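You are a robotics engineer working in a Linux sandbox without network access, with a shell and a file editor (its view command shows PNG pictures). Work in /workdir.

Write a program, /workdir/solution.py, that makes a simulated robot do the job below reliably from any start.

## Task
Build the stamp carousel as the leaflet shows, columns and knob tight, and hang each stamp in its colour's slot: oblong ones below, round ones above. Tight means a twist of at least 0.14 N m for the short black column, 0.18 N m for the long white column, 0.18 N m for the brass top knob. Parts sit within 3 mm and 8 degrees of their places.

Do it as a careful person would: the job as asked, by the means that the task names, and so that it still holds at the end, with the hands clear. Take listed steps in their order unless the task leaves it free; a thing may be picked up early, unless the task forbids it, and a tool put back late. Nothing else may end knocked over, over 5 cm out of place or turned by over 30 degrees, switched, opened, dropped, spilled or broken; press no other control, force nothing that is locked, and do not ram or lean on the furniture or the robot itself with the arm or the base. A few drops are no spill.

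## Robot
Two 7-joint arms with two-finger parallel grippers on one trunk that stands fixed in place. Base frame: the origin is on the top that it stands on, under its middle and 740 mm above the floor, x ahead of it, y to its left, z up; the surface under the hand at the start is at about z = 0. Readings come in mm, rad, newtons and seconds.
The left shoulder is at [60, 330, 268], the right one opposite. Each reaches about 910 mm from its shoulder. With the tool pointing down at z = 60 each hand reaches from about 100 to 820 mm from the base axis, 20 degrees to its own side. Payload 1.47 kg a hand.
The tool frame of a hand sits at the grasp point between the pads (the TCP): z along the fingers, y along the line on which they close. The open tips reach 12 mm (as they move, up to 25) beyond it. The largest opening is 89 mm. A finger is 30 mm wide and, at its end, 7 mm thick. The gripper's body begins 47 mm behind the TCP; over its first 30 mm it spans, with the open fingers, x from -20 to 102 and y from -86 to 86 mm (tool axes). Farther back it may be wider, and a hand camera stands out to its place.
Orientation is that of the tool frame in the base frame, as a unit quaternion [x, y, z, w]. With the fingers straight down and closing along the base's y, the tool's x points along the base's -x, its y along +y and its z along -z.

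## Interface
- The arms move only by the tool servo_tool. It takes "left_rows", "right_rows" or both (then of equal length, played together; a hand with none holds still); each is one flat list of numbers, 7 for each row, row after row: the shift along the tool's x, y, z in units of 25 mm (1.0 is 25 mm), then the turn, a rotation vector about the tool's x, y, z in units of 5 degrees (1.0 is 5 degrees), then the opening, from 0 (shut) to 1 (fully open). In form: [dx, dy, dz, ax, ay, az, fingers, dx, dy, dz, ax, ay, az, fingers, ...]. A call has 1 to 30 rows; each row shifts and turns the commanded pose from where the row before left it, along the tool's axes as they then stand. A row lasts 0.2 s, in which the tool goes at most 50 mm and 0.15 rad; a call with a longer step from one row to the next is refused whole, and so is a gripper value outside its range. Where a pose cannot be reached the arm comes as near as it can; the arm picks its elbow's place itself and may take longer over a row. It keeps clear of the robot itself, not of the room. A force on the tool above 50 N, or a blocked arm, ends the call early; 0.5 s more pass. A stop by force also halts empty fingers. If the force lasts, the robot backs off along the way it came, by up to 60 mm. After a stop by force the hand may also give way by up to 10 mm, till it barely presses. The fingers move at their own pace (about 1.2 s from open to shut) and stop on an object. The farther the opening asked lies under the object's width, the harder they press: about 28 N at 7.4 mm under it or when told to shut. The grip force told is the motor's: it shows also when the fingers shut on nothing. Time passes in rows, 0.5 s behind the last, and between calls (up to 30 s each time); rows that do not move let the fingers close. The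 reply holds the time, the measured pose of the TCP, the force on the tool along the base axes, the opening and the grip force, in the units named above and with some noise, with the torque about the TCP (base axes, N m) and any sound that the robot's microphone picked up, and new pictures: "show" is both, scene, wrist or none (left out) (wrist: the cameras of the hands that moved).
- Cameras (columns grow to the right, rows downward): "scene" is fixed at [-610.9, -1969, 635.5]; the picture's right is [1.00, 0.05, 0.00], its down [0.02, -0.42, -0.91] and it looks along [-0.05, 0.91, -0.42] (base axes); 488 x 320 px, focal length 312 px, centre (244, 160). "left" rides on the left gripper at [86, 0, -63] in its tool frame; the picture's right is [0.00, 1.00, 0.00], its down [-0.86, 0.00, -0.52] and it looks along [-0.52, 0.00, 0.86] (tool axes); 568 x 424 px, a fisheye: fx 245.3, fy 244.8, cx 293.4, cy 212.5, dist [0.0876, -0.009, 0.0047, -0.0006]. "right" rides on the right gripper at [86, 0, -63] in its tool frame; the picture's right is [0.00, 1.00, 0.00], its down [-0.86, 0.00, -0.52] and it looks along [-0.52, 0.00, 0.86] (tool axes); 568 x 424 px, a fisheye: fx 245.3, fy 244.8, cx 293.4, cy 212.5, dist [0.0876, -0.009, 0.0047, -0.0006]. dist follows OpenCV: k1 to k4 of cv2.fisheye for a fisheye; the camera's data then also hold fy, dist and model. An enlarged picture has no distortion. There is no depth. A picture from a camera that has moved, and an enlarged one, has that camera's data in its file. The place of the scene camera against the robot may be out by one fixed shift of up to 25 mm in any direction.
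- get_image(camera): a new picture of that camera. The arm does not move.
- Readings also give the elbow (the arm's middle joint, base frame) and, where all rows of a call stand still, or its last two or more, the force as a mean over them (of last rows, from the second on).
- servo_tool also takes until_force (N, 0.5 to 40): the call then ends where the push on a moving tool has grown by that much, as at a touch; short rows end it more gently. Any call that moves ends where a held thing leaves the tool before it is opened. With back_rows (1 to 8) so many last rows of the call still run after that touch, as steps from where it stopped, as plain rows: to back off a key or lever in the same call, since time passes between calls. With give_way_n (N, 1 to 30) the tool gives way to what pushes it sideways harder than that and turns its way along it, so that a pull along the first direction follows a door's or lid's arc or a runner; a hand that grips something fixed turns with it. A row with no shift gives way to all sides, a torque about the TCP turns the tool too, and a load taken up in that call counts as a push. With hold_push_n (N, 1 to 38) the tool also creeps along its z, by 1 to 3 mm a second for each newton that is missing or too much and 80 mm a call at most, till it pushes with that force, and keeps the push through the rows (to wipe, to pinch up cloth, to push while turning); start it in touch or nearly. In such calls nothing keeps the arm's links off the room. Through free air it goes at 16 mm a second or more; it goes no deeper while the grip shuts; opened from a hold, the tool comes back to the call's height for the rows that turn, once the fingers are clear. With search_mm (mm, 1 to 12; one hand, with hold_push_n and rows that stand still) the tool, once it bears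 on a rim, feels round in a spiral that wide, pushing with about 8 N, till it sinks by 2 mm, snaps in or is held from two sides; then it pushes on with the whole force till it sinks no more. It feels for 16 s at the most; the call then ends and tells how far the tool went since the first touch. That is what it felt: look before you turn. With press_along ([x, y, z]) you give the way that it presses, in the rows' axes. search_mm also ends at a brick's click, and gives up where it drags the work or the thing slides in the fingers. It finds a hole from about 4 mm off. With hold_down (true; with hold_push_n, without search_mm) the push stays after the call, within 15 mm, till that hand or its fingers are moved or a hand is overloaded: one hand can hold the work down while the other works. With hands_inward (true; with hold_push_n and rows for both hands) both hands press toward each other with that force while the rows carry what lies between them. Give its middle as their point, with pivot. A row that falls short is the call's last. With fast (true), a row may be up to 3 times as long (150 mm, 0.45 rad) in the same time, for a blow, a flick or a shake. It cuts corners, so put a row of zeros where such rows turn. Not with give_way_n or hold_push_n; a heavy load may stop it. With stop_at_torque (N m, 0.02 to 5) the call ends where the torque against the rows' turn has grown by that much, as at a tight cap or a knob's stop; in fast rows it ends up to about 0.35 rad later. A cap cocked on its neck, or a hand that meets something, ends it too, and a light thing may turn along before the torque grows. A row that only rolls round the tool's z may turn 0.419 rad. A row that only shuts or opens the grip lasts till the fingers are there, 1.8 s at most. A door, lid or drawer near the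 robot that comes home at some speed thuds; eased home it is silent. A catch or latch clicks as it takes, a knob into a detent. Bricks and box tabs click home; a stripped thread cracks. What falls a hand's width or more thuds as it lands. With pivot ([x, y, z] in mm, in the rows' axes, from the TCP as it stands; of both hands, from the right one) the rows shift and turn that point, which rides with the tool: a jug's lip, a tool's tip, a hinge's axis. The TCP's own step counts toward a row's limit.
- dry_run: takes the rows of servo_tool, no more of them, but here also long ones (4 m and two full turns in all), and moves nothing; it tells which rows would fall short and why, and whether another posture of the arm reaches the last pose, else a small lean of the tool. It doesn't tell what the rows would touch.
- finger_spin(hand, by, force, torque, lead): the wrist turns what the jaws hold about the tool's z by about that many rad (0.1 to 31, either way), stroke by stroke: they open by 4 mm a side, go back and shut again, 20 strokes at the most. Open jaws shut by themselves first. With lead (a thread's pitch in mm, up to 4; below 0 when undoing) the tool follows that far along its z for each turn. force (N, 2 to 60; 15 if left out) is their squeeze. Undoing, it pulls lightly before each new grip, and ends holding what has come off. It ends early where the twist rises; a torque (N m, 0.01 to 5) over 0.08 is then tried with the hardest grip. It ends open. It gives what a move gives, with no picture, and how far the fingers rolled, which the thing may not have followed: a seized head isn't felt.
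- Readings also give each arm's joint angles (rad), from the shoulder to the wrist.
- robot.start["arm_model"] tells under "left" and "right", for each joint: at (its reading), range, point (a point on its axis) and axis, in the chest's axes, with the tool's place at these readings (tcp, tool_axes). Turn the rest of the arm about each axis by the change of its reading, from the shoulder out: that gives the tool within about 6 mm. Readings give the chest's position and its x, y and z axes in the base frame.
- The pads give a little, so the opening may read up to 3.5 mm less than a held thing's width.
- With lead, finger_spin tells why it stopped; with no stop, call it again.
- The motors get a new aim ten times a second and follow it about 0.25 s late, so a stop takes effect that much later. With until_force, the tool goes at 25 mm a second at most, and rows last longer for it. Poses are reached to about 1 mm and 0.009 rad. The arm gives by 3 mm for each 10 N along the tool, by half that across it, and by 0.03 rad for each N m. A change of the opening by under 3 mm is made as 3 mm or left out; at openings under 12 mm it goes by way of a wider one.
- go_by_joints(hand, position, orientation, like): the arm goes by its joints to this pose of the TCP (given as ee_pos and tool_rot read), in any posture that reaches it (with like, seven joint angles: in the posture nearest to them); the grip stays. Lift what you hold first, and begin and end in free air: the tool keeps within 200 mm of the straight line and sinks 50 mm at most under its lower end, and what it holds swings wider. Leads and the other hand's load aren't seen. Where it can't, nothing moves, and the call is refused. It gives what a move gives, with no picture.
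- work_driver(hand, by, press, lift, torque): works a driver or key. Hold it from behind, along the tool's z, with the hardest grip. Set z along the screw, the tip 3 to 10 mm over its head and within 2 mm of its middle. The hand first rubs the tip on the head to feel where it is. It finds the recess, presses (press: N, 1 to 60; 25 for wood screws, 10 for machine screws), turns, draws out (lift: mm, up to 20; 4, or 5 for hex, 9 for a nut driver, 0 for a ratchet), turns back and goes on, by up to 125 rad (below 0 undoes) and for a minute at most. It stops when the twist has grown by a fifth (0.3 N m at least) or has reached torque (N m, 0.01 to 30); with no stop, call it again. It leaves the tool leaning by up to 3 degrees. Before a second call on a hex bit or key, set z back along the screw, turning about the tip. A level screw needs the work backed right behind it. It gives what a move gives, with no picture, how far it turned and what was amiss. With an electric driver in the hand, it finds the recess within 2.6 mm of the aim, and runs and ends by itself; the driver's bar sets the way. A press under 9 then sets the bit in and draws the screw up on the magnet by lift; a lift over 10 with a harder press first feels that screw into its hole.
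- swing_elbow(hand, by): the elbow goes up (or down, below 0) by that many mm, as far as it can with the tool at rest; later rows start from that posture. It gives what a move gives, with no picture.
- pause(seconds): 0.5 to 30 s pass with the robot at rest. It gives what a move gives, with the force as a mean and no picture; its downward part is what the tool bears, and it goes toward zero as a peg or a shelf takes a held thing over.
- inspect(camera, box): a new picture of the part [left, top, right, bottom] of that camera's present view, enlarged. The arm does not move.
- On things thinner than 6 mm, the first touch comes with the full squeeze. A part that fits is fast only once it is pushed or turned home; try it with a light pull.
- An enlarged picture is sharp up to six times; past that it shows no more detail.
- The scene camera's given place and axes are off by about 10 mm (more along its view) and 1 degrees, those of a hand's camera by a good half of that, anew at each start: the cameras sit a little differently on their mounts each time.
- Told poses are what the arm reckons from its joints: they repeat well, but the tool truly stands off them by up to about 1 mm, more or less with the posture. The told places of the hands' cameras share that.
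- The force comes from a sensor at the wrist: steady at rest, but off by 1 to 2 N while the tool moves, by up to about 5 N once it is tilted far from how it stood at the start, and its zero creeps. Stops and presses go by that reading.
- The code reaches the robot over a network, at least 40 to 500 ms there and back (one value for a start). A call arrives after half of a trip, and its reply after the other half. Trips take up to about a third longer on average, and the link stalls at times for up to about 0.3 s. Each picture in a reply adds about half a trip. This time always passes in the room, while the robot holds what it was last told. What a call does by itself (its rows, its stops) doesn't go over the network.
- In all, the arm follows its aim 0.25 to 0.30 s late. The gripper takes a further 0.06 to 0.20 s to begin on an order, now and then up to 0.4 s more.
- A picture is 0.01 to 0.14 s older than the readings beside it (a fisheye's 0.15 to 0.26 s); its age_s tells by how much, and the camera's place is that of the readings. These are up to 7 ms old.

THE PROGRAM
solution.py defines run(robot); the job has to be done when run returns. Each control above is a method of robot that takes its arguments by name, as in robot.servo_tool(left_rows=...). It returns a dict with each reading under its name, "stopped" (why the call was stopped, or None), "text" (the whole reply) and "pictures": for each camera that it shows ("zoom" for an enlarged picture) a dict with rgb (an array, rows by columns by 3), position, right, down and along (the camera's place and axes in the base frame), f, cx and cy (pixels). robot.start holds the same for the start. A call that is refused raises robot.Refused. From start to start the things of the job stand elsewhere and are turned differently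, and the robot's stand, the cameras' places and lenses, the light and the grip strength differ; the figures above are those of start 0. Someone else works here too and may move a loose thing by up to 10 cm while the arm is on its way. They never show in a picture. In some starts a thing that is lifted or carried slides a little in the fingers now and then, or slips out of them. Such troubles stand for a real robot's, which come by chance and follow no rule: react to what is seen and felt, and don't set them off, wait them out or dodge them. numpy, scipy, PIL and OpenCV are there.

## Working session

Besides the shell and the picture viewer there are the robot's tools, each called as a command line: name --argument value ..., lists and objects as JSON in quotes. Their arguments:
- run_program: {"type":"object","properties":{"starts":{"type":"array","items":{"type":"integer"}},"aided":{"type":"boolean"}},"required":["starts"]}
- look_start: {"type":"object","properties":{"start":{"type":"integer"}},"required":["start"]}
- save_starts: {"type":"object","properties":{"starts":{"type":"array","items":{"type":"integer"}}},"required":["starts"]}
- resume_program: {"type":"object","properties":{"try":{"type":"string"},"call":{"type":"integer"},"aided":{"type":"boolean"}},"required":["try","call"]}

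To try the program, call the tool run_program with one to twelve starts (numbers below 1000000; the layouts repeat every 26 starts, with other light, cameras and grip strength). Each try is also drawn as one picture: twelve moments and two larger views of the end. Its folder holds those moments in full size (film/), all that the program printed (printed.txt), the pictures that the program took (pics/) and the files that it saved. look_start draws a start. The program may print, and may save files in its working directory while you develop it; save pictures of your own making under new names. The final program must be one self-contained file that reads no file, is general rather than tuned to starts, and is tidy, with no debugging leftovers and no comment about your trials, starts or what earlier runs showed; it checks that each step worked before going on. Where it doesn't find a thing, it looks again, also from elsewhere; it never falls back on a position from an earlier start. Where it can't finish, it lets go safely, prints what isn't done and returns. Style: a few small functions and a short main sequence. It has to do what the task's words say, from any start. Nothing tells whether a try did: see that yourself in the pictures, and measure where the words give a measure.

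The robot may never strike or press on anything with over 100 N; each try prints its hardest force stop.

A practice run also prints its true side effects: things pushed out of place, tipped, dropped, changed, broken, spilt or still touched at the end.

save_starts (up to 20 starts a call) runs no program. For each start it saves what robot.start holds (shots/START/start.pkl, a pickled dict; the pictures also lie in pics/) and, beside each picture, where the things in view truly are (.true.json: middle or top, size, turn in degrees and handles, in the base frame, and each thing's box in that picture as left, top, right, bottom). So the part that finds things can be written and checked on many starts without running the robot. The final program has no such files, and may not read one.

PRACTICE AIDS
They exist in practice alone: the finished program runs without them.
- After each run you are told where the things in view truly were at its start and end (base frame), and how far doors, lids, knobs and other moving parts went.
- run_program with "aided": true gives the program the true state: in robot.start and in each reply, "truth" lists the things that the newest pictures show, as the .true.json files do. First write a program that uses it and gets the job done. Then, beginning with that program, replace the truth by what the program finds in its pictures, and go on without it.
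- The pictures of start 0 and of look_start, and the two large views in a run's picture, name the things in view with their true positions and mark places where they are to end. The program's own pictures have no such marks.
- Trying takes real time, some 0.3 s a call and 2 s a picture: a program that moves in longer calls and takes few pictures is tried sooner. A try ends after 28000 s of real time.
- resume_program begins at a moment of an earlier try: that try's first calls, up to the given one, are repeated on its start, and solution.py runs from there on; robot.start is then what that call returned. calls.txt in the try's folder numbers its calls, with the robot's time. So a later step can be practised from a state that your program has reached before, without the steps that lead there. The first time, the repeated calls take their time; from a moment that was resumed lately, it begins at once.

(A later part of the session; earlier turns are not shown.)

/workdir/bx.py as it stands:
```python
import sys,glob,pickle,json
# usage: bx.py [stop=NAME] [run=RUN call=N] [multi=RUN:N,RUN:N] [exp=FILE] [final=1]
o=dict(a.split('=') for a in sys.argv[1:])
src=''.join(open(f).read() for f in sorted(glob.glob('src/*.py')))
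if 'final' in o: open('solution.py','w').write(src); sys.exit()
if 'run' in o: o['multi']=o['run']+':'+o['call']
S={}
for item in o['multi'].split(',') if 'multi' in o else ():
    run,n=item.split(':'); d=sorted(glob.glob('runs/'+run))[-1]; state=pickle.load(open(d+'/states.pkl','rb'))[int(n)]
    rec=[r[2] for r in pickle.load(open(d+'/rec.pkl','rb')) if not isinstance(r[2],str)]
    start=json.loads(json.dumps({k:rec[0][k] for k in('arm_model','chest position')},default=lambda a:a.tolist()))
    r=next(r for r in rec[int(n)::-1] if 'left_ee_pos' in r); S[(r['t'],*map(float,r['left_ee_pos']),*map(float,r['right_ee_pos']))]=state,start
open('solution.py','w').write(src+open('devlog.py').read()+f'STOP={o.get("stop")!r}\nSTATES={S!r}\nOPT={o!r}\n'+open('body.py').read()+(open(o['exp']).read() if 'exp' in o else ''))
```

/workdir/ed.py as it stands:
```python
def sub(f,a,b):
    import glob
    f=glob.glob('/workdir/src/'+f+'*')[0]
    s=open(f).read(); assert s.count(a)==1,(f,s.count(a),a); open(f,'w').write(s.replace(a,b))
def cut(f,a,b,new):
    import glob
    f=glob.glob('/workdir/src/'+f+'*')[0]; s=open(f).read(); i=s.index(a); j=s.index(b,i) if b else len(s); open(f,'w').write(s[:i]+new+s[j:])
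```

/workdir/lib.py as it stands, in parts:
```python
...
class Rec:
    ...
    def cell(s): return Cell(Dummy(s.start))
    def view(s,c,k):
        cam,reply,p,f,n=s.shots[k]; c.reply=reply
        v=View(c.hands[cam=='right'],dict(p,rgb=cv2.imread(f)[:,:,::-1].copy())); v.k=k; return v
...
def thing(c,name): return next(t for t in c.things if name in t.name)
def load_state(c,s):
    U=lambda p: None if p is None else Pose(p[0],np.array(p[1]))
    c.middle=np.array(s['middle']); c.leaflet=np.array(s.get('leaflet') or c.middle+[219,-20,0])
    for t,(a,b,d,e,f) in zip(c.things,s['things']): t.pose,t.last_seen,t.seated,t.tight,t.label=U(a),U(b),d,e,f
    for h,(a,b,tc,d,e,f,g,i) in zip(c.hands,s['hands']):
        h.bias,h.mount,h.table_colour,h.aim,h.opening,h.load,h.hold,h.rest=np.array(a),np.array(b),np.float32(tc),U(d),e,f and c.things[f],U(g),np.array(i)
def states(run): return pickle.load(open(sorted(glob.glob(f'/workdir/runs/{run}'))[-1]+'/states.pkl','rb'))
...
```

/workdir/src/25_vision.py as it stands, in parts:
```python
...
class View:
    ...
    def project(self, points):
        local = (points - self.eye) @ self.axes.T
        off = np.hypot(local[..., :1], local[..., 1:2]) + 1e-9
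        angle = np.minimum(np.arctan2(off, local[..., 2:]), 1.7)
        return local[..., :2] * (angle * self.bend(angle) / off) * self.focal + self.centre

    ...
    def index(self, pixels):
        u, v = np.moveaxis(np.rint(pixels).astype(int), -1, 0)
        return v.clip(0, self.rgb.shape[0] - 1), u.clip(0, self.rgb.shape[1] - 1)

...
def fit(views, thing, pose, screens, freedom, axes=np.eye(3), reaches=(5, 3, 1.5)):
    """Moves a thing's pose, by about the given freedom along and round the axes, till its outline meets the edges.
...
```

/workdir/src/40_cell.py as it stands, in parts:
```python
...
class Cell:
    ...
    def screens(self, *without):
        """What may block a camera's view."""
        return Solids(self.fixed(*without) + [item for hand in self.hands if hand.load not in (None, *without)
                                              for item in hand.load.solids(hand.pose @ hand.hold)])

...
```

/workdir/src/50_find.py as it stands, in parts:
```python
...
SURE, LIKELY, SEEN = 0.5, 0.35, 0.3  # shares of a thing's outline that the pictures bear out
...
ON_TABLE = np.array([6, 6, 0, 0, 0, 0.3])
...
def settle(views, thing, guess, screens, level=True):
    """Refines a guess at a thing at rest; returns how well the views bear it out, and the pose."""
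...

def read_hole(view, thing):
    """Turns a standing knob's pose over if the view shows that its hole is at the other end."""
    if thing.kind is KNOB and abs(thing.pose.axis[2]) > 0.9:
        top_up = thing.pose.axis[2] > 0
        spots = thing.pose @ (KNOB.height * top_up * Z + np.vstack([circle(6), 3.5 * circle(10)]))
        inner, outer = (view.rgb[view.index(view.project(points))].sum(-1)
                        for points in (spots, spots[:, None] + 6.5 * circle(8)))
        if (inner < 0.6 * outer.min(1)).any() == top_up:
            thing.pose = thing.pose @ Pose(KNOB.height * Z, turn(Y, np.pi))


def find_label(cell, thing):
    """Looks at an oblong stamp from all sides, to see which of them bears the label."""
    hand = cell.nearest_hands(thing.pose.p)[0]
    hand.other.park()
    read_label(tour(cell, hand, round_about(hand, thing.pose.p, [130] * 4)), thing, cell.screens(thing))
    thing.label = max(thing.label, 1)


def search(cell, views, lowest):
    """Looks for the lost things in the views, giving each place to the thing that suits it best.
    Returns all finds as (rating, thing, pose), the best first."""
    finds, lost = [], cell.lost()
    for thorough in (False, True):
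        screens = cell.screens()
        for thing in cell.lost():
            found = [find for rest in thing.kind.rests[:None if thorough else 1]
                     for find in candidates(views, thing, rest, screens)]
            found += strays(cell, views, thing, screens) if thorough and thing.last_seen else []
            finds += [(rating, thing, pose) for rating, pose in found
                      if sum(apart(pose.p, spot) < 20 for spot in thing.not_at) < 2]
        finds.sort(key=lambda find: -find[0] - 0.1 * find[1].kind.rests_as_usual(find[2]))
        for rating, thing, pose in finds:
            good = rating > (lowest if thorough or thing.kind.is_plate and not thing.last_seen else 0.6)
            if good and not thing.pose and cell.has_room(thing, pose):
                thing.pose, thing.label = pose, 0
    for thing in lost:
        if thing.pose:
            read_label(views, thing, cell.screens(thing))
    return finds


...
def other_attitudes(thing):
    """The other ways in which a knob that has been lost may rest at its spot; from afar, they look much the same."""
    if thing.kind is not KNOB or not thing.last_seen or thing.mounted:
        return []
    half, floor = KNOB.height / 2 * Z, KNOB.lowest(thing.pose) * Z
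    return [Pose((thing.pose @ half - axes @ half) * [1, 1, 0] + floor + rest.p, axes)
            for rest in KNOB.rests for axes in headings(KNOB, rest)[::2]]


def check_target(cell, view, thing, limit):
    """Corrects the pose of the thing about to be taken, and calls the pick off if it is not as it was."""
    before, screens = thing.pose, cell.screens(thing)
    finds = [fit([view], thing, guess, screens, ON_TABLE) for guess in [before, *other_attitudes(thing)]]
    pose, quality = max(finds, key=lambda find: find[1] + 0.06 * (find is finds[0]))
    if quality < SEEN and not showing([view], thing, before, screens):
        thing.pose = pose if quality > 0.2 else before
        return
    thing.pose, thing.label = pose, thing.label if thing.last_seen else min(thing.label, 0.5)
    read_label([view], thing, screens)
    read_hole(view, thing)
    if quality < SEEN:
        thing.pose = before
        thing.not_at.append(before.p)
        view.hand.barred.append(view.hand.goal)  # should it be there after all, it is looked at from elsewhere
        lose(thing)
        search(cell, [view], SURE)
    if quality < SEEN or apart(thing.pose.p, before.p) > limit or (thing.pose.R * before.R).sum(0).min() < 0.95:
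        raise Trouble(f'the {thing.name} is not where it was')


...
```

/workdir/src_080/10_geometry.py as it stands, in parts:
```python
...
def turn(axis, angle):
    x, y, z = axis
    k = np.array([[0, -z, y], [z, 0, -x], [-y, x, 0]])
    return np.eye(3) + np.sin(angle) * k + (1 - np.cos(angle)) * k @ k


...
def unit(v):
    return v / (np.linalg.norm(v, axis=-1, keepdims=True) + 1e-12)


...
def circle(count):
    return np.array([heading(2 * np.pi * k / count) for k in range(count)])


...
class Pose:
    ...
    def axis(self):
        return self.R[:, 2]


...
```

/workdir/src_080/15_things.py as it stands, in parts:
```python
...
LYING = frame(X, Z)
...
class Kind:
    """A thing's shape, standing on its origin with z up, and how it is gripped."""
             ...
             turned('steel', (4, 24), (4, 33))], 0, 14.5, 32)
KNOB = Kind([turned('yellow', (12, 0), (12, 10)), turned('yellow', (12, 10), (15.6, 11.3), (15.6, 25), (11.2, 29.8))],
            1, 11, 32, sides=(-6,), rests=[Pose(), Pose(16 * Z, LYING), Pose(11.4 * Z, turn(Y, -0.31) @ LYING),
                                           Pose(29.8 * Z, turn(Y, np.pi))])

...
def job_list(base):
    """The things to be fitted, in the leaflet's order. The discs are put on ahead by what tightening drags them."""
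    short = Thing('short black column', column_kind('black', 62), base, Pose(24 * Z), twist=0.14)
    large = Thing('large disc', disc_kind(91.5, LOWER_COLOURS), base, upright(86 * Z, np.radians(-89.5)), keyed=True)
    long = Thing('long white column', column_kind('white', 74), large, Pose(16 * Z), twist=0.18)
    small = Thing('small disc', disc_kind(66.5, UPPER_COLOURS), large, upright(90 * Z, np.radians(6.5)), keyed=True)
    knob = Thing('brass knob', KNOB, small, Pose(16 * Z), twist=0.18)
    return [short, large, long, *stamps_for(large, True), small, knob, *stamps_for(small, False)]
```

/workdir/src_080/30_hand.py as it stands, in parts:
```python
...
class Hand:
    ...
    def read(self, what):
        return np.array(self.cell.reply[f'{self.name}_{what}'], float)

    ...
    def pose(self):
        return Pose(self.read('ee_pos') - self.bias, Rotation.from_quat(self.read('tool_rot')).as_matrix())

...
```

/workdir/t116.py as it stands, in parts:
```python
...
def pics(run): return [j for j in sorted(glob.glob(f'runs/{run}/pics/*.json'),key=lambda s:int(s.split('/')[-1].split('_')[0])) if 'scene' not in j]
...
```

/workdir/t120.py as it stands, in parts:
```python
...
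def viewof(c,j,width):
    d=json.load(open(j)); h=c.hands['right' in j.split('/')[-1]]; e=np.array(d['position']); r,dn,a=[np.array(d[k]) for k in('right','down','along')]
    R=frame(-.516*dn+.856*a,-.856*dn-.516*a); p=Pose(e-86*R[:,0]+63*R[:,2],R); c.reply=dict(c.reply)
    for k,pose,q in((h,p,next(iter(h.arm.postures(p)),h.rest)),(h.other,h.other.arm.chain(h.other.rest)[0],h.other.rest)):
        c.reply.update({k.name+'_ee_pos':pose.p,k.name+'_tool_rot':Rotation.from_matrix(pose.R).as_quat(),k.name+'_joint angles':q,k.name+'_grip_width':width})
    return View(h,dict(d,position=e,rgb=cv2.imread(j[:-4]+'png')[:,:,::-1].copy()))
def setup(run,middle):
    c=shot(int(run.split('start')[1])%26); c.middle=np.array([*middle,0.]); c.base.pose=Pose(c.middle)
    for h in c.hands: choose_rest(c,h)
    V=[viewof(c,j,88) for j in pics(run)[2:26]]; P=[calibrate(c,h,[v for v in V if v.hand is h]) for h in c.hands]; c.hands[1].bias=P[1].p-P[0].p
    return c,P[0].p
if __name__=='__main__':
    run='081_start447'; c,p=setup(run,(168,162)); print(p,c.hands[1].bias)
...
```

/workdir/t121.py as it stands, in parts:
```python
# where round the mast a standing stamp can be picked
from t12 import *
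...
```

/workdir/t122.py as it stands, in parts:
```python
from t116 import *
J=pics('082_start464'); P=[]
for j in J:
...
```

View /workdir/v/a.png

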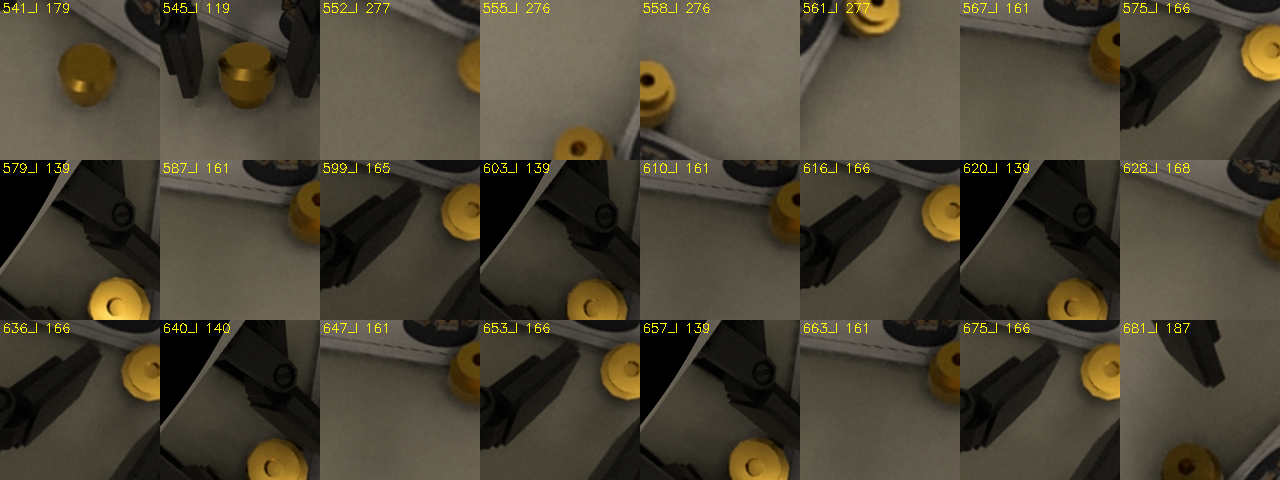

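```bash
cd /workdir && ls -l --time-style=full-iso runs/082_start473/film.png | cut -c25-70; cat > t123.py <<'E'
from t120 import *
def ratios(view,pose):
    out=[]; top=KNOB.height*(pose.axis[2]>0)*Z
    for S in (np.vstack([circle(6),3.5*circle(10)]),np.vstack([r*circle(24) for r in np.arange(.5,5,.5)])):
        spots=pose@(top+S); inner,outer=(view.rgb[view.index(view.project(p))].sum(-1) for p in(spots,spots[:,None]+6.5*circle(8)))
        out+=[(inner/outer.min(1).clip(1)).min()]
    return '%.2f/%.2f/%.2f'%(*out,(inner/np.sort(outer,1)[:,1].clip(1)).min())
tilt=lambda p:round(np.degrees(np.arccos(p.axis[2].clip(-1,1))))
steep=lambda v,p:round(np.degrees(np.arccos(unit(v.eye-p.p*[1,1,0]-30*Z)[2])))
UP=KNOB.rests[-1]
if __name__=='__main__':
    c,p=setup('082_start464',(268,62)); t=thing(c,'knob'); J={j.split('/')[-1].split('_')[0]:j for j in pics('082_start464')}
    V=[viewof(c,J[k],14) for k in('552','555','558','561')]; q,P=settle(V,t,UP+[447,175,0],c.screens(t)); print(q,P.p)
    for k in('567','575','579','587','599','603','616','620','640','657','681'):
        v=viewof(c,J[k],42); t.pose=t.last_seen=P; F=[fit([v],t,g,c.screens(t),ON_TABLE) for g in [P,*other_attitudes(t)]]
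        print(k,steep(v,P),ratios(v,F[0][0]),'as standing',ratios(v,F[1][0]),' '.join('%d:%.2f'%(a,max([q for p,q in F[1:] if tilt(p)==a],default=0)) for a in (0,72,90,180)))
    for k in('541','545'):
        v=viewof(c,J[k],50); print('standing',k,ratios(v,fit([v],t,Pose([426,209,0]),c.screens(t),ON_TABLE)[0]))
    for run in('079_start36','079_start27','079_start28','079_start34','078_start30','078_start31','078_start37','078_start39'):
        r=Rec(run); S=states(run); c=r.cell(); seen=set(); print('\n'+run,end=': ')
        for k,v in S.items():
            if isinstance(k,int) or v[1:3]!=('check_target','brass knob') or v[6] in seen: continue
            seen.add(v[6]); load_state(c,v[7]); P=Pose(v[4][0],np.array(v[4][1]))
            if abs(P.axis[2])>.9 and len(seen)<34: view=r.view(c,v[6]-1); print(k[0],'SU'[int(P.axis[2]<0)]+str(steep(view,P)),ratios(view,P),end='; ')
E
OMP_NUM_THREADS=1 timeout 200 python3 t123.py
```

```text
 1369998 1970-01-01 00:00:00.000000000 +0000 r
0.5733762958393601 [452.4 173.   29.8]
567 48 0.16/0.14/0.13 as standing 0.15/0.13/0.13 0:0.72 72:0.62 90:0.68 180:0.63
575 23 0.49/0.46/0.45 as standing 0.77/0.45/0.45 0:0.72 72:0.87 90:0.53 180:0.57
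579 9 1.17/1.03/1.00 as standing 1.02/0.91/0.60 0:0.72 72:0.47 90:0.51 180:0.58
587 47 0.32/0.29/0.26 as standing 0.36/0.31/0.27 0:0.71 72:0.72 90:0.62 180:0.68
599 22 0.52/0.41/0.41 as standing 0.70/0.41/0.41 0:0.70 72:0.85 90:0.54 180:0.57
603 8 1.20/0.98/0.98 as standing 1.04/0.83/0.73 0:0.80 72:0.51 90:0.54 180:0.59
616 22 0.36/0.34/0.31 as standing 0.75/0.36/0.31 0:0.72 72:0.87 90:0.53 180:0.59
620 8 1.22/1.07/1.00 as standing 0.96/0.82/0.69 0:0.71 72:0.47 90:0.55 180:0.52
640 8 1.21/1.11/1.04 as standing 1.00/0.80/0.70 0:0.73 72:0.49 90:0.54 180:0.59
657 9 1.18/1.08/0.95 as standing 1.06/0.65/0.62 0:0.79 72:0.48 90:0.51 180:0.58
681 6 0.32/0.31/0.29 as standing 0.33/0.33/0.31 0:0.85 72:0.55 90:0.55 180:0.62
standing 541 0.98/0.97/0.96
standing 545 0.99/0.98/0.96

079_start36: 62 S16 1.15/1.13/1.10; 66 S36 1.01/0.98/0.98; 82 S32 1.06/1.02/0.99; 86 S53 1.09/1.01/1.00; 106 S31 0.15/0.14/0.11; 111 U24 0.21/0.21/0.20; 115 U8 0.36/0.25/0.23; 153 S32 1.04/1.01/0.99; 157 S53 1.09/0.99/0.97; 216 S4 0.82/0.56/0.55; 220 S23 0.44/0.32/0.30; 226 U24 0.25/0.21/0.21; 230 U9 0.30/0.30/0.24; 268 S17 0.98/0.88/0.87; 272 S35 1.25/1.18/0.99; 302 S16 0.98/0.87/0.79; 340 S32 1.10/1.02/0.97; 403 S16 0.56/0.38/0.36; 408 U23 0.24/0.24/0.24; 412 U8 0.25/0.23/0.18; 451 S31 0.46/0.26/0.22; 456 U32 0.49/0.41/0.33; 460 U54 0.02/0.02/0.01; 475 U24 0.22/0.20/0.20; 479 U8 0.30/0.28/0.26; 516 S15 1.03/0.96/0.93; 
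079_start27: 62 S30 1.02/1.00/0.99; 66 S53 1.00/0.99/0.98; 
079_start28: 62 S30 1.03/1.02/1.02; 66 S49 1.00/1.00/1.00; 
079_start34: 77 S32 1.00/0.97/0.97; 81 S56 1.00/0.99/0.98; 
078_start30: 726 S29 1.05/1.05/1.03; 730 S50 0.94/0.92/0.92; 
078_start31: 1092 S6 1.03/1.01/1.00; 1096 S24 1.01/0.96/0.96; 1111 S32 1.05/1.03/1.02; 1115 S54 1.04/0.99/0.99; 
078_start37: 600 S32 1.05/1.00/0.98; 604 S52 1.07/1.03/1.01; 630 S17 1.03/1.00/0.99; 634 S19 1.02/0.98/0.98; 
078_start39: 147 S29 1.07/1.03/1.01; 151 S50 1.19/1.15/1.12; 
```

```bash
cd /workdir && rm -rf src_082; cp -r src src_082; cat > e.py <<'E'
from ed import *
import re
sub('15',"""KNOB = Kind(""","""UPTURNED = Pose(29.8 * Z, turn(Y, np.pi))
KNOB = Kind(""")
sub('15',"""            1, 11, 32, sides=(-6,), rests=[Pose(), Pose(16 * Z, LYING), Pose(11.4 * Z, turn(Y, -0.31) @ LYING),
                                           Pose(29.8 * Z, turn(Y, np.pi))])""",
"""            1, 11, 32, sides=(-6,),
            rests=[Pose(), Pose(16 * Z, LYING), Pose(11.4 * Z, turn(Y, -0.31) @ LYING), UPTURNED])""")
s=open('src/50_find.py').read(); old=s[s.index('def read_hole'):s.index('def find_label')]
sub('50',old,'''def shows_hole(view, thing, pose):
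    """Whether a knob that seems to stand in that pose has its hole on top. Glare may hide a hole, but not feign one."""
    if thing.kind is not KNOB or pose.axis[2] < 0.9:
        return False
    spots = pose @ (KNOB.height * Z + np.vstack([radius * circle(16) for radius in (1, 2.2, 3.4, 4.5)]))
    inner, outer = (view.rgb[view.index(view.project(points))].sum(-1)
                    for points in (spots, spots[:, None] + 6.5 * circle(8)))
    return bool((inner < 0.6 * outer.min(1)).any())


''')
sub('50',"""                thing.pose, thing.label = pose, 0
""","""                in_doubt = thing.kind is KNOB and pose.axis[2] < -0.9  # it counts as upright till its hole is seen
                thing.pose, thing.label = pose @ UPTURNED if in_doubt else pose, 0
""")
sub('50',"not thing.last_seen or thing.mounted:","not thing.last_seen or thing.mounted or thing.pose.axis[2] < -0.9:")
sub('50',"for rest in KNOB.rests for axes","for rest in KNOB.rests if rest is not UPTURNED for axes")
sub('50',"""    pose, quality = max(finds, key=lambda find: find[1] + 0.06 * (find is finds[0]))
""","""    finds = [(pose @ UPTURNED, quality) for pose, quality in finds
             if quality > SEEN and shows_hole(view, thing, pose)] or finds
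    pose, quality = max(finds, key=lambda find: find[1] + 0.06 * (find is finds[0]))
""")
sub('50',"    read_hole(view, thing)\n","")
E
PYTHONPATH=. python3 e.py; awk 'length>120' src/*.py; grep -c read_hole src/50_find.py; sed -n '/def close_on/,/def give_up/p' src/30_hand.py | head -16; cat > t124.py <<'E'
from t123 import *
def go(c,v,t,lim):
    try: check_target(c,v,t,lim); r='ok'
    except Trouble: r='OFF'
    return r+(' %d %s'%(tilt(t.pose),t.pose.p) if t.pose else ' lost')
c,p=setup('082_start464',(268,62)); t=thing(c,'knob'); J={j.split('/')[-1].split('_')[0]:j for j in pics('082_start464')}
for o in c.things[1:]: o.pose=Pose([900,900,-200])
t.pose=None; t.last_seen=Pose([426,209,60]); search(c,[viewof(c,J[k],14) for k in('552','555','558','561')],SURE); print('found',tilt(t.pose),t.pose.p); P=t.pose
for seq in(('567','575','579'),('587','599','603'),('610','616','620'),('628','636','640'),('647','653','657')):
    t.pose=P; print([k+' '+go(c,viewof(c,J[k],42),t,lim) for k,lim in zip(seq,(8,8,4))])
for run in('079_start36','079_start27','079_start28','079_start34','078_start30','078_start31','078_start37','078_start39'):
    r=Rec(run); S=states(run); c=r.cell(); seen=set(); print('\n'+run,end=': ')
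    for k,v in S.items():
        if isinstance(k,int) or v[1:3]!=('check_target','brass knob') or v[6] in seen: continue
        seen.add(v[6]); load_state(c,v[7]); t=thing(c,'knob'); print(k[0],tilt(t.pose),go(c,r.view(c,v[6]-1),t,8).split('[')[0],end='; ')
E
OMP_NUM_THREADS=1 timeout 200 python3 t124.py
```

```text
0
    def close_on(self, thing, pose, width, excess=3):
        """Shuts the fingers on a thing, which they centre and square up between them."""
        self.grip(0)
        if not width - 5 < self.width < width + excess:
            raise Trouble(f'the fingers did not close well on the {thing.name}')
        hold, level = self.pose.inverse() @ pose, thing.kind.tips * Z
        self.load = thing
        squared = Pose(hold @ level * [1, 0, 1], frame(hold.axis * [1, 0, 1], hold.R[:, 0])).nudged(-level)
        self.hold = squared if abs(hold.axis[1]) < 0.7 else hold
        thing.pose, thing.last_seen, thing.seated, thing.play, self.misfits = None, pose, False, 0, 0

    def give_up_load(self):
found 0 [453.1 172.8   0. ]
['567 OFF 180 [454.8 172.1  29.8]', '575 ok 180 [454.1 172.1  29.8]', '579 ok 180 [455.2 172.7  29.8]']
['587 OFF 180 [454.9 172.2  29.8]', '599 ok 180 [454.3 172.2  29.8]', '603 ok 180 [454.9 172.6  29.8]']
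['610 OFF 180 [454.5 172.   29.8]', '616 ok 180 [454.1 172.   29.8]', '620 ok 180 [454.7 172.5  29.8]']
['628 OFF 180 [454.9 171.9  29.8]', '636 ok 180 [454.2 172.1  29.8]', '640 ok 180 [455.  172.3  29.8]']
['647 OFF 180 [454.6 172.1  29.8]', '653 ok 180 [454.1 172.3  29.8]', '657 ok 180 [454.8 172.4  29.8]']

079_start36: 62 0 ok 0 ; 66 0 ok 0 ; 82 0 ok 0 ; 86 0 ok 0 ; 106 0 OFF 180 ; 111 180 ok 180 ; 115 180 ok 180 ; 153 0 ok 0 ; 157 0 ok 0 ; 216 0 ok 0 ; 220 0 OFF 180 ; 226 180 ok 180 ; 230 180 ok 180 ; 268 0 ok 0 ; 272 0 OFF 90 ; 277 90 ok 90 ; 281 90 OFF 72 ; 302 0 OFF 90 ; 325 90 ok 90 ; 329 90 OFF 90 ; 335 90 OFF 0 ; 340 0 OFF 90 ; 345 90 ok 90 ; 349 90 ok 90 ; 403 12 OFF 168 ; 408 180 ok 180 ; 412 180 ok 180 ; 451 0 OFF 180 ; 456 180 ok 180 ; 460 180 ok 180 ; 475 180 ok 180 ; 479 180 ok 180 ; 516 14 OFF 72 ; 521 0 ok 0 ; 525 0 OFF 72 ; 
079_start27: 62 0 ok 0 ; 66 0 ok 0 ; 
079_start28: 62 0 ok 0 ; 66 0 ok 0 ; 
079_start34: 77 0 ok 0 ; 81 0 ok 0 ; 
078_start30: 726 0 ok 0 ; 730 0 ok 0 ; 
078_start31: 1092 0 ok 0 ; 1096 0 ok 0 ; 1111 0 ok 0 ; 1115 0 ok 0 ; 
078_start37: 600 0 ok 0 ; 604 0 ok 0 ; 630 0 ok 0 ; 634 0 ok 0 ; 
078_start39: 147 0 ok 0 ; 151 0 ok 0 ; 
```

```bash
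cd /workdir && cmp solution.py final_082.py && echo same && diff -r src src_082 | head -120; wc -l solution.py
```

```text
same
diff -r src/15_things.py src_082/15_things.py
105d104
< UPTURNED = Pose(29.8 * Z, turn(Y, np.pi))
107,108c106,107
<             1, 11, 32, sides=(-6,),
<             rests=[Pose(), Pose(16 * Z, LYING), Pose(11.4 * Z, turn(Y, -0.31) @ LYING), UPTURNED])
---
>             1, 11, 32, sides=(-6,), rests=[Pose(), Pose(16 * Z, LYING), Pose(11.4 * Z, turn(Y, -0.31) @ LYING),
>                                            Pose(29.8 * Z, turn(Y, np.pi))])
diff -r src/50_find.py src_082/50_find.py
277,284c277,285
< def shows_hole(view, thing, pose):
<     """Whether a knob that seems to stand in that pose has its hole on top. Glare may hide a hole, but not feign one."""
<     if thing.kind is not KNOB or pose.axis[2] < 0.9:
<         return False
<     spots = pose @ (KNOB.height * Z + np.vstack([radius * circle(16) for radius in (1, 2.2, 3.4, 4.5)]))
<     inner, outer = (view.rgb[view.index(view.project(points))].sum(-1)
<                     for points in (spots, spots[:, None] + 6.5 * circle(8)))
<     return bool((inner < 0.6 * outer.min(1)).any())
---
> def read_hole(view, thing):
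>     """Turns a standing knob's pose over if the view shows that its hole is at the other end."""
>     if thing.kind is KNOB and abs(thing.pose.axis[2]) > 0.9:
>         top_up = thing.pose.axis[2] > 0
>         spots = thing.pose @ (KNOB.height * top_up * Z + np.vstack([circle(6), 3.5 * circle(10)]))
>         inner, outer = (view.rgb[view.index(view.project(points))].sum(-1)
>                         for points in (spots, spots[:, None] + 6.5 * circle(8)))
>         if (inner < 0.6 * outer.min(1)).any() == top_up:
>             thing.pose = thing.pose @ Pose(KNOB.height * Z, turn(Y, np.pi))
311,312c312
<                 in_doubt = thing.kind is KNOB and pose.axis[2] < -0.9  # it counts as upright till its hole is seen
<                 thing.pose, thing.label = pose @ UPTURNED if in_doubt else pose, 0
---
>                 thing.pose, thing.label = pose, 0
430c430
<     if thing.kind is not KNOB or not thing.last_seen or thing.mounted or thing.pose.axis[2] < -0.9:
---
>     if thing.kind is not KNOB or not thing.last_seen or thing.mounted:
434c434
<             for rest in KNOB.rests if rest is not UPTURNED for axes in headings(KNOB, rest)[::2]]
---
>             for rest in KNOB.rests for axes in headings(KNOB, rest)[::2]]
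441,442d440
<     finds = [(pose @ UPTURNED, quality) for pose, quality in finds
<              if quality > SEEN and shows_hole(view, thing, pose)] or finds
448a447
>     read_hole(view, thing)
2214 solution.py
```

```bash
cd /workdir && python3 bx.py final=1 && cp solution.py final_083.py && rm -rf src_083 && cp -r src src_083 && python3 -c "import solution" && wc -l solution.py && diff final_082.py solution.py; python3 -m pyflakes solution.py 2>/dev/null; grep -n -i -E "truth|open\(|imwrite|\.save|pickle|debug|trial|start [0-9]" solution.py | head; awk 'length>120' solution.py | wc -l; grep -n "def shows_hole" -A10 solution.py; grep -n "shows_hole(view, thing, pose)\] or" -B22 -A12 solution.py
```

```text
2216 solution.py
271a272
> UPTURNED = Pose(29.8 * Z, turn(Y, np.pi))
273,274c274,275
<             1, 11, 32, sides=(-6,), rests=[Pose(), Pose(16 * Z, LYING), Pose(11.4 * Z, turn(Y, -0.31) @ LYING),
<                                            Pose(29.8 * Z, turn(Y, np.pi))])
---
>             1, 11, 32, sides=(-6,),
>             rests=[Pose(), Pose(16 * Z, LYING), Pose(11.4 * Z, turn(Y, -0.31) @ LYING), UPTURNED])
1321,1329c1322,1329
< def read_hole(view, thing):
<     """Turns a standing knob's pose over if the view shows that its hole is at the other end."""
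<     if thing.kind is KNOB and abs(thing.pose.axis[2]) > 0.9:
<         top_up = thing.pose.axis[2] > 0
<         spots = thing.pose @ (KNOB.height * top_up * Z + np.vstack([circle(6), 3.5 * circle(10)]))
<         inner, outer = (view.rgb[view.index(view.project(points))].sum(-1)
<                         for points in (spots, spots[:, None] + 6.5 * circle(8)))
<         if (inner < 0.6 * outer.min(1)).any() == top_up:
<             thing.pose = thing.pose @ Pose(KNOB.height * Z, turn(Y, np.pi))
---
> def shows_hole(view, thing, pose):
>     """Whether a knob that seems to stand in that pose has its hole on top. Glare may hide a hole, but not feign one."""
>     if thing.kind is not KNOB or pose.axis[2] < 0.9:
>         return False
>     spots = pose @ (KNOB.height * Z + np.vstack([radius * circle(16) for radius in (1, 2.2, 3.4, 4.5)]))
>     inner, outer = (view.rgb[view.index(view.project(points))].sum(-1)
>                     for points in (spots, spots[:, None] + 6.5 * circle(8)))
>     return bool((inner < 0.6 * outer.min(1)).any())
1356c1356,1357
<                 thing.pose, thing.label = pose, 0
---
>                 in_doubt = thing.kind is KNOB and pose.axis[2] < -0.9  # it counts as upright till its hole is seen
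>                 thing.pose, thing.label = pose @ UPTURNED if in_doubt else pose, 0
1474c1475
<     if thing.kind is not KNOB or not thing.last_seen or thing.mounted:
---
>     if thing.kind is not KNOB or not thing.last_seen or thing.mounted or thing.pose.axis[2] < -0.9:
1478c1479
<             for rest in KNOB.rests for axes in headings(KNOB, rest)[::2]]
---
>             for rest in KNOB.rests if rest is not UPTURNED for axes in headings(KNOB, rest)[::2]]
1484a1486,1487
>     finds = [(pose @ UPTURNED, quality) for pose, quality in finds
>              if quality > SEEN and shows_hole(view, thing, pose)] or finds
1491d1493
<     read_hole(view, thing)
621:            trials = [np.concatenate([trace.misses(trial) for trace in traces])
622:                      for trial in map(moved, state + 1e-3 * np.eye(7, 6, -1))]
623:            slopes = (np.array(trials[1:]) - trials[0]) / 1e-3
624:            pull = slopes * weight / (1 + (trials[0] / (0.3 * reach + 0.3)) ** 2)
625:            state = state - np.linalg.solve(pull @ slopes.T + np.eye(6), pull @ trials[0] + state)
0
1322:def shows_hole(view, thing, pose):
1323-    """Whether a knob that seems to stand in that pose has its hole on top. Glare may hide a hole, but not feign one."""
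1324-    if thing.kind is not KNOB or pose.axis[2] < 0.9:
1325-        return False
1326-    spots = pose @ (KNOB.height * Z + np.vstack([radius * circle(16) for radius in (1, 2.2, 3.4, 4.5)]))
1327-    inner, outer = (view.rgb[view.index(view.project(points))].sum(-1)
1328-                    for points in (spots, spots[:, None] + 6.5 * circle(8)))
1329-    return bool((inner < 0.6 * outer.min(1)).any())
1330-
1331-
1332-def find_label(cell, thing):
1465-        lose(thing)
1466-    if gone:
1467-        search(cell, views, SURE)
1468-    for thing in gone:
1469-        if not thing.pose and cell.has_room(thing, thing.last_seen):
1470-            thing.pose = thing.last_seen
1471-
1472-
1473-def other_attitudes(thing):
1474-    """The other ways in which a knob that has been lost may rest at its spot; from afar, they look much the same."""
1475-    if thing.kind is not KNOB or not thing.last_seen or thing.mounted or thing.pose.axis[2] < -0.9:
1476-        return []
1477-    half, floor = KNOB.height / 2 * Z, KNOB.lowest(thing.pose) * Z
1478-    return [Pose((thing.pose @ half - axes @ half) * [1, 1, 0] + floor + rest.p, axes)
1479-            for rest in KNOB.rests if rest is not UPTURNED for axes in headings(KNOB, rest)[::2]]
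1480-
1481-
1482-def check_target(cell, view, thing, limit):
1483-    """Corrects the pose of the thing about to be taken, and calls the pick off if it is not as it was."""
1484-    before, screens = thing.pose, cell.screens(thing)
1485-    finds = [fit([view], thing, guess, screens, ON_TABLE) for guess in [before, *other_attitudes(thing)]]
1486-    finds = [(pose @ UPTURNED, quality) for pose, quality in finds
1487:             if quality > SEEN and shows_hole(view, thing, pose)] or finds
1488-    pose, quality = max(finds, key=lambda find: find[1] + 0.06 * (find is finds[0]))
1489-    if quality < SEEN and not showing([view], thing, before, screens):
1490-        thing.pose = pose if quality > 0.2 else before
1491-        return
1492-    thing.pose, thing.label = pose, thing.label if thing.last_seen else min(thing.label, 0.5)
1493-    read_label([view], thing, screens)
1494-    if quality < SEEN:
1495-        thing.pose = before
1496-        thing.not_at.append(before.p)
1497-        view.hand.barred.append(view.hand.goal)  # should it be there after all, it is looked at from elsewhere
1498-        lose(thing)
1499-        search(cell, [view], SURE)
```

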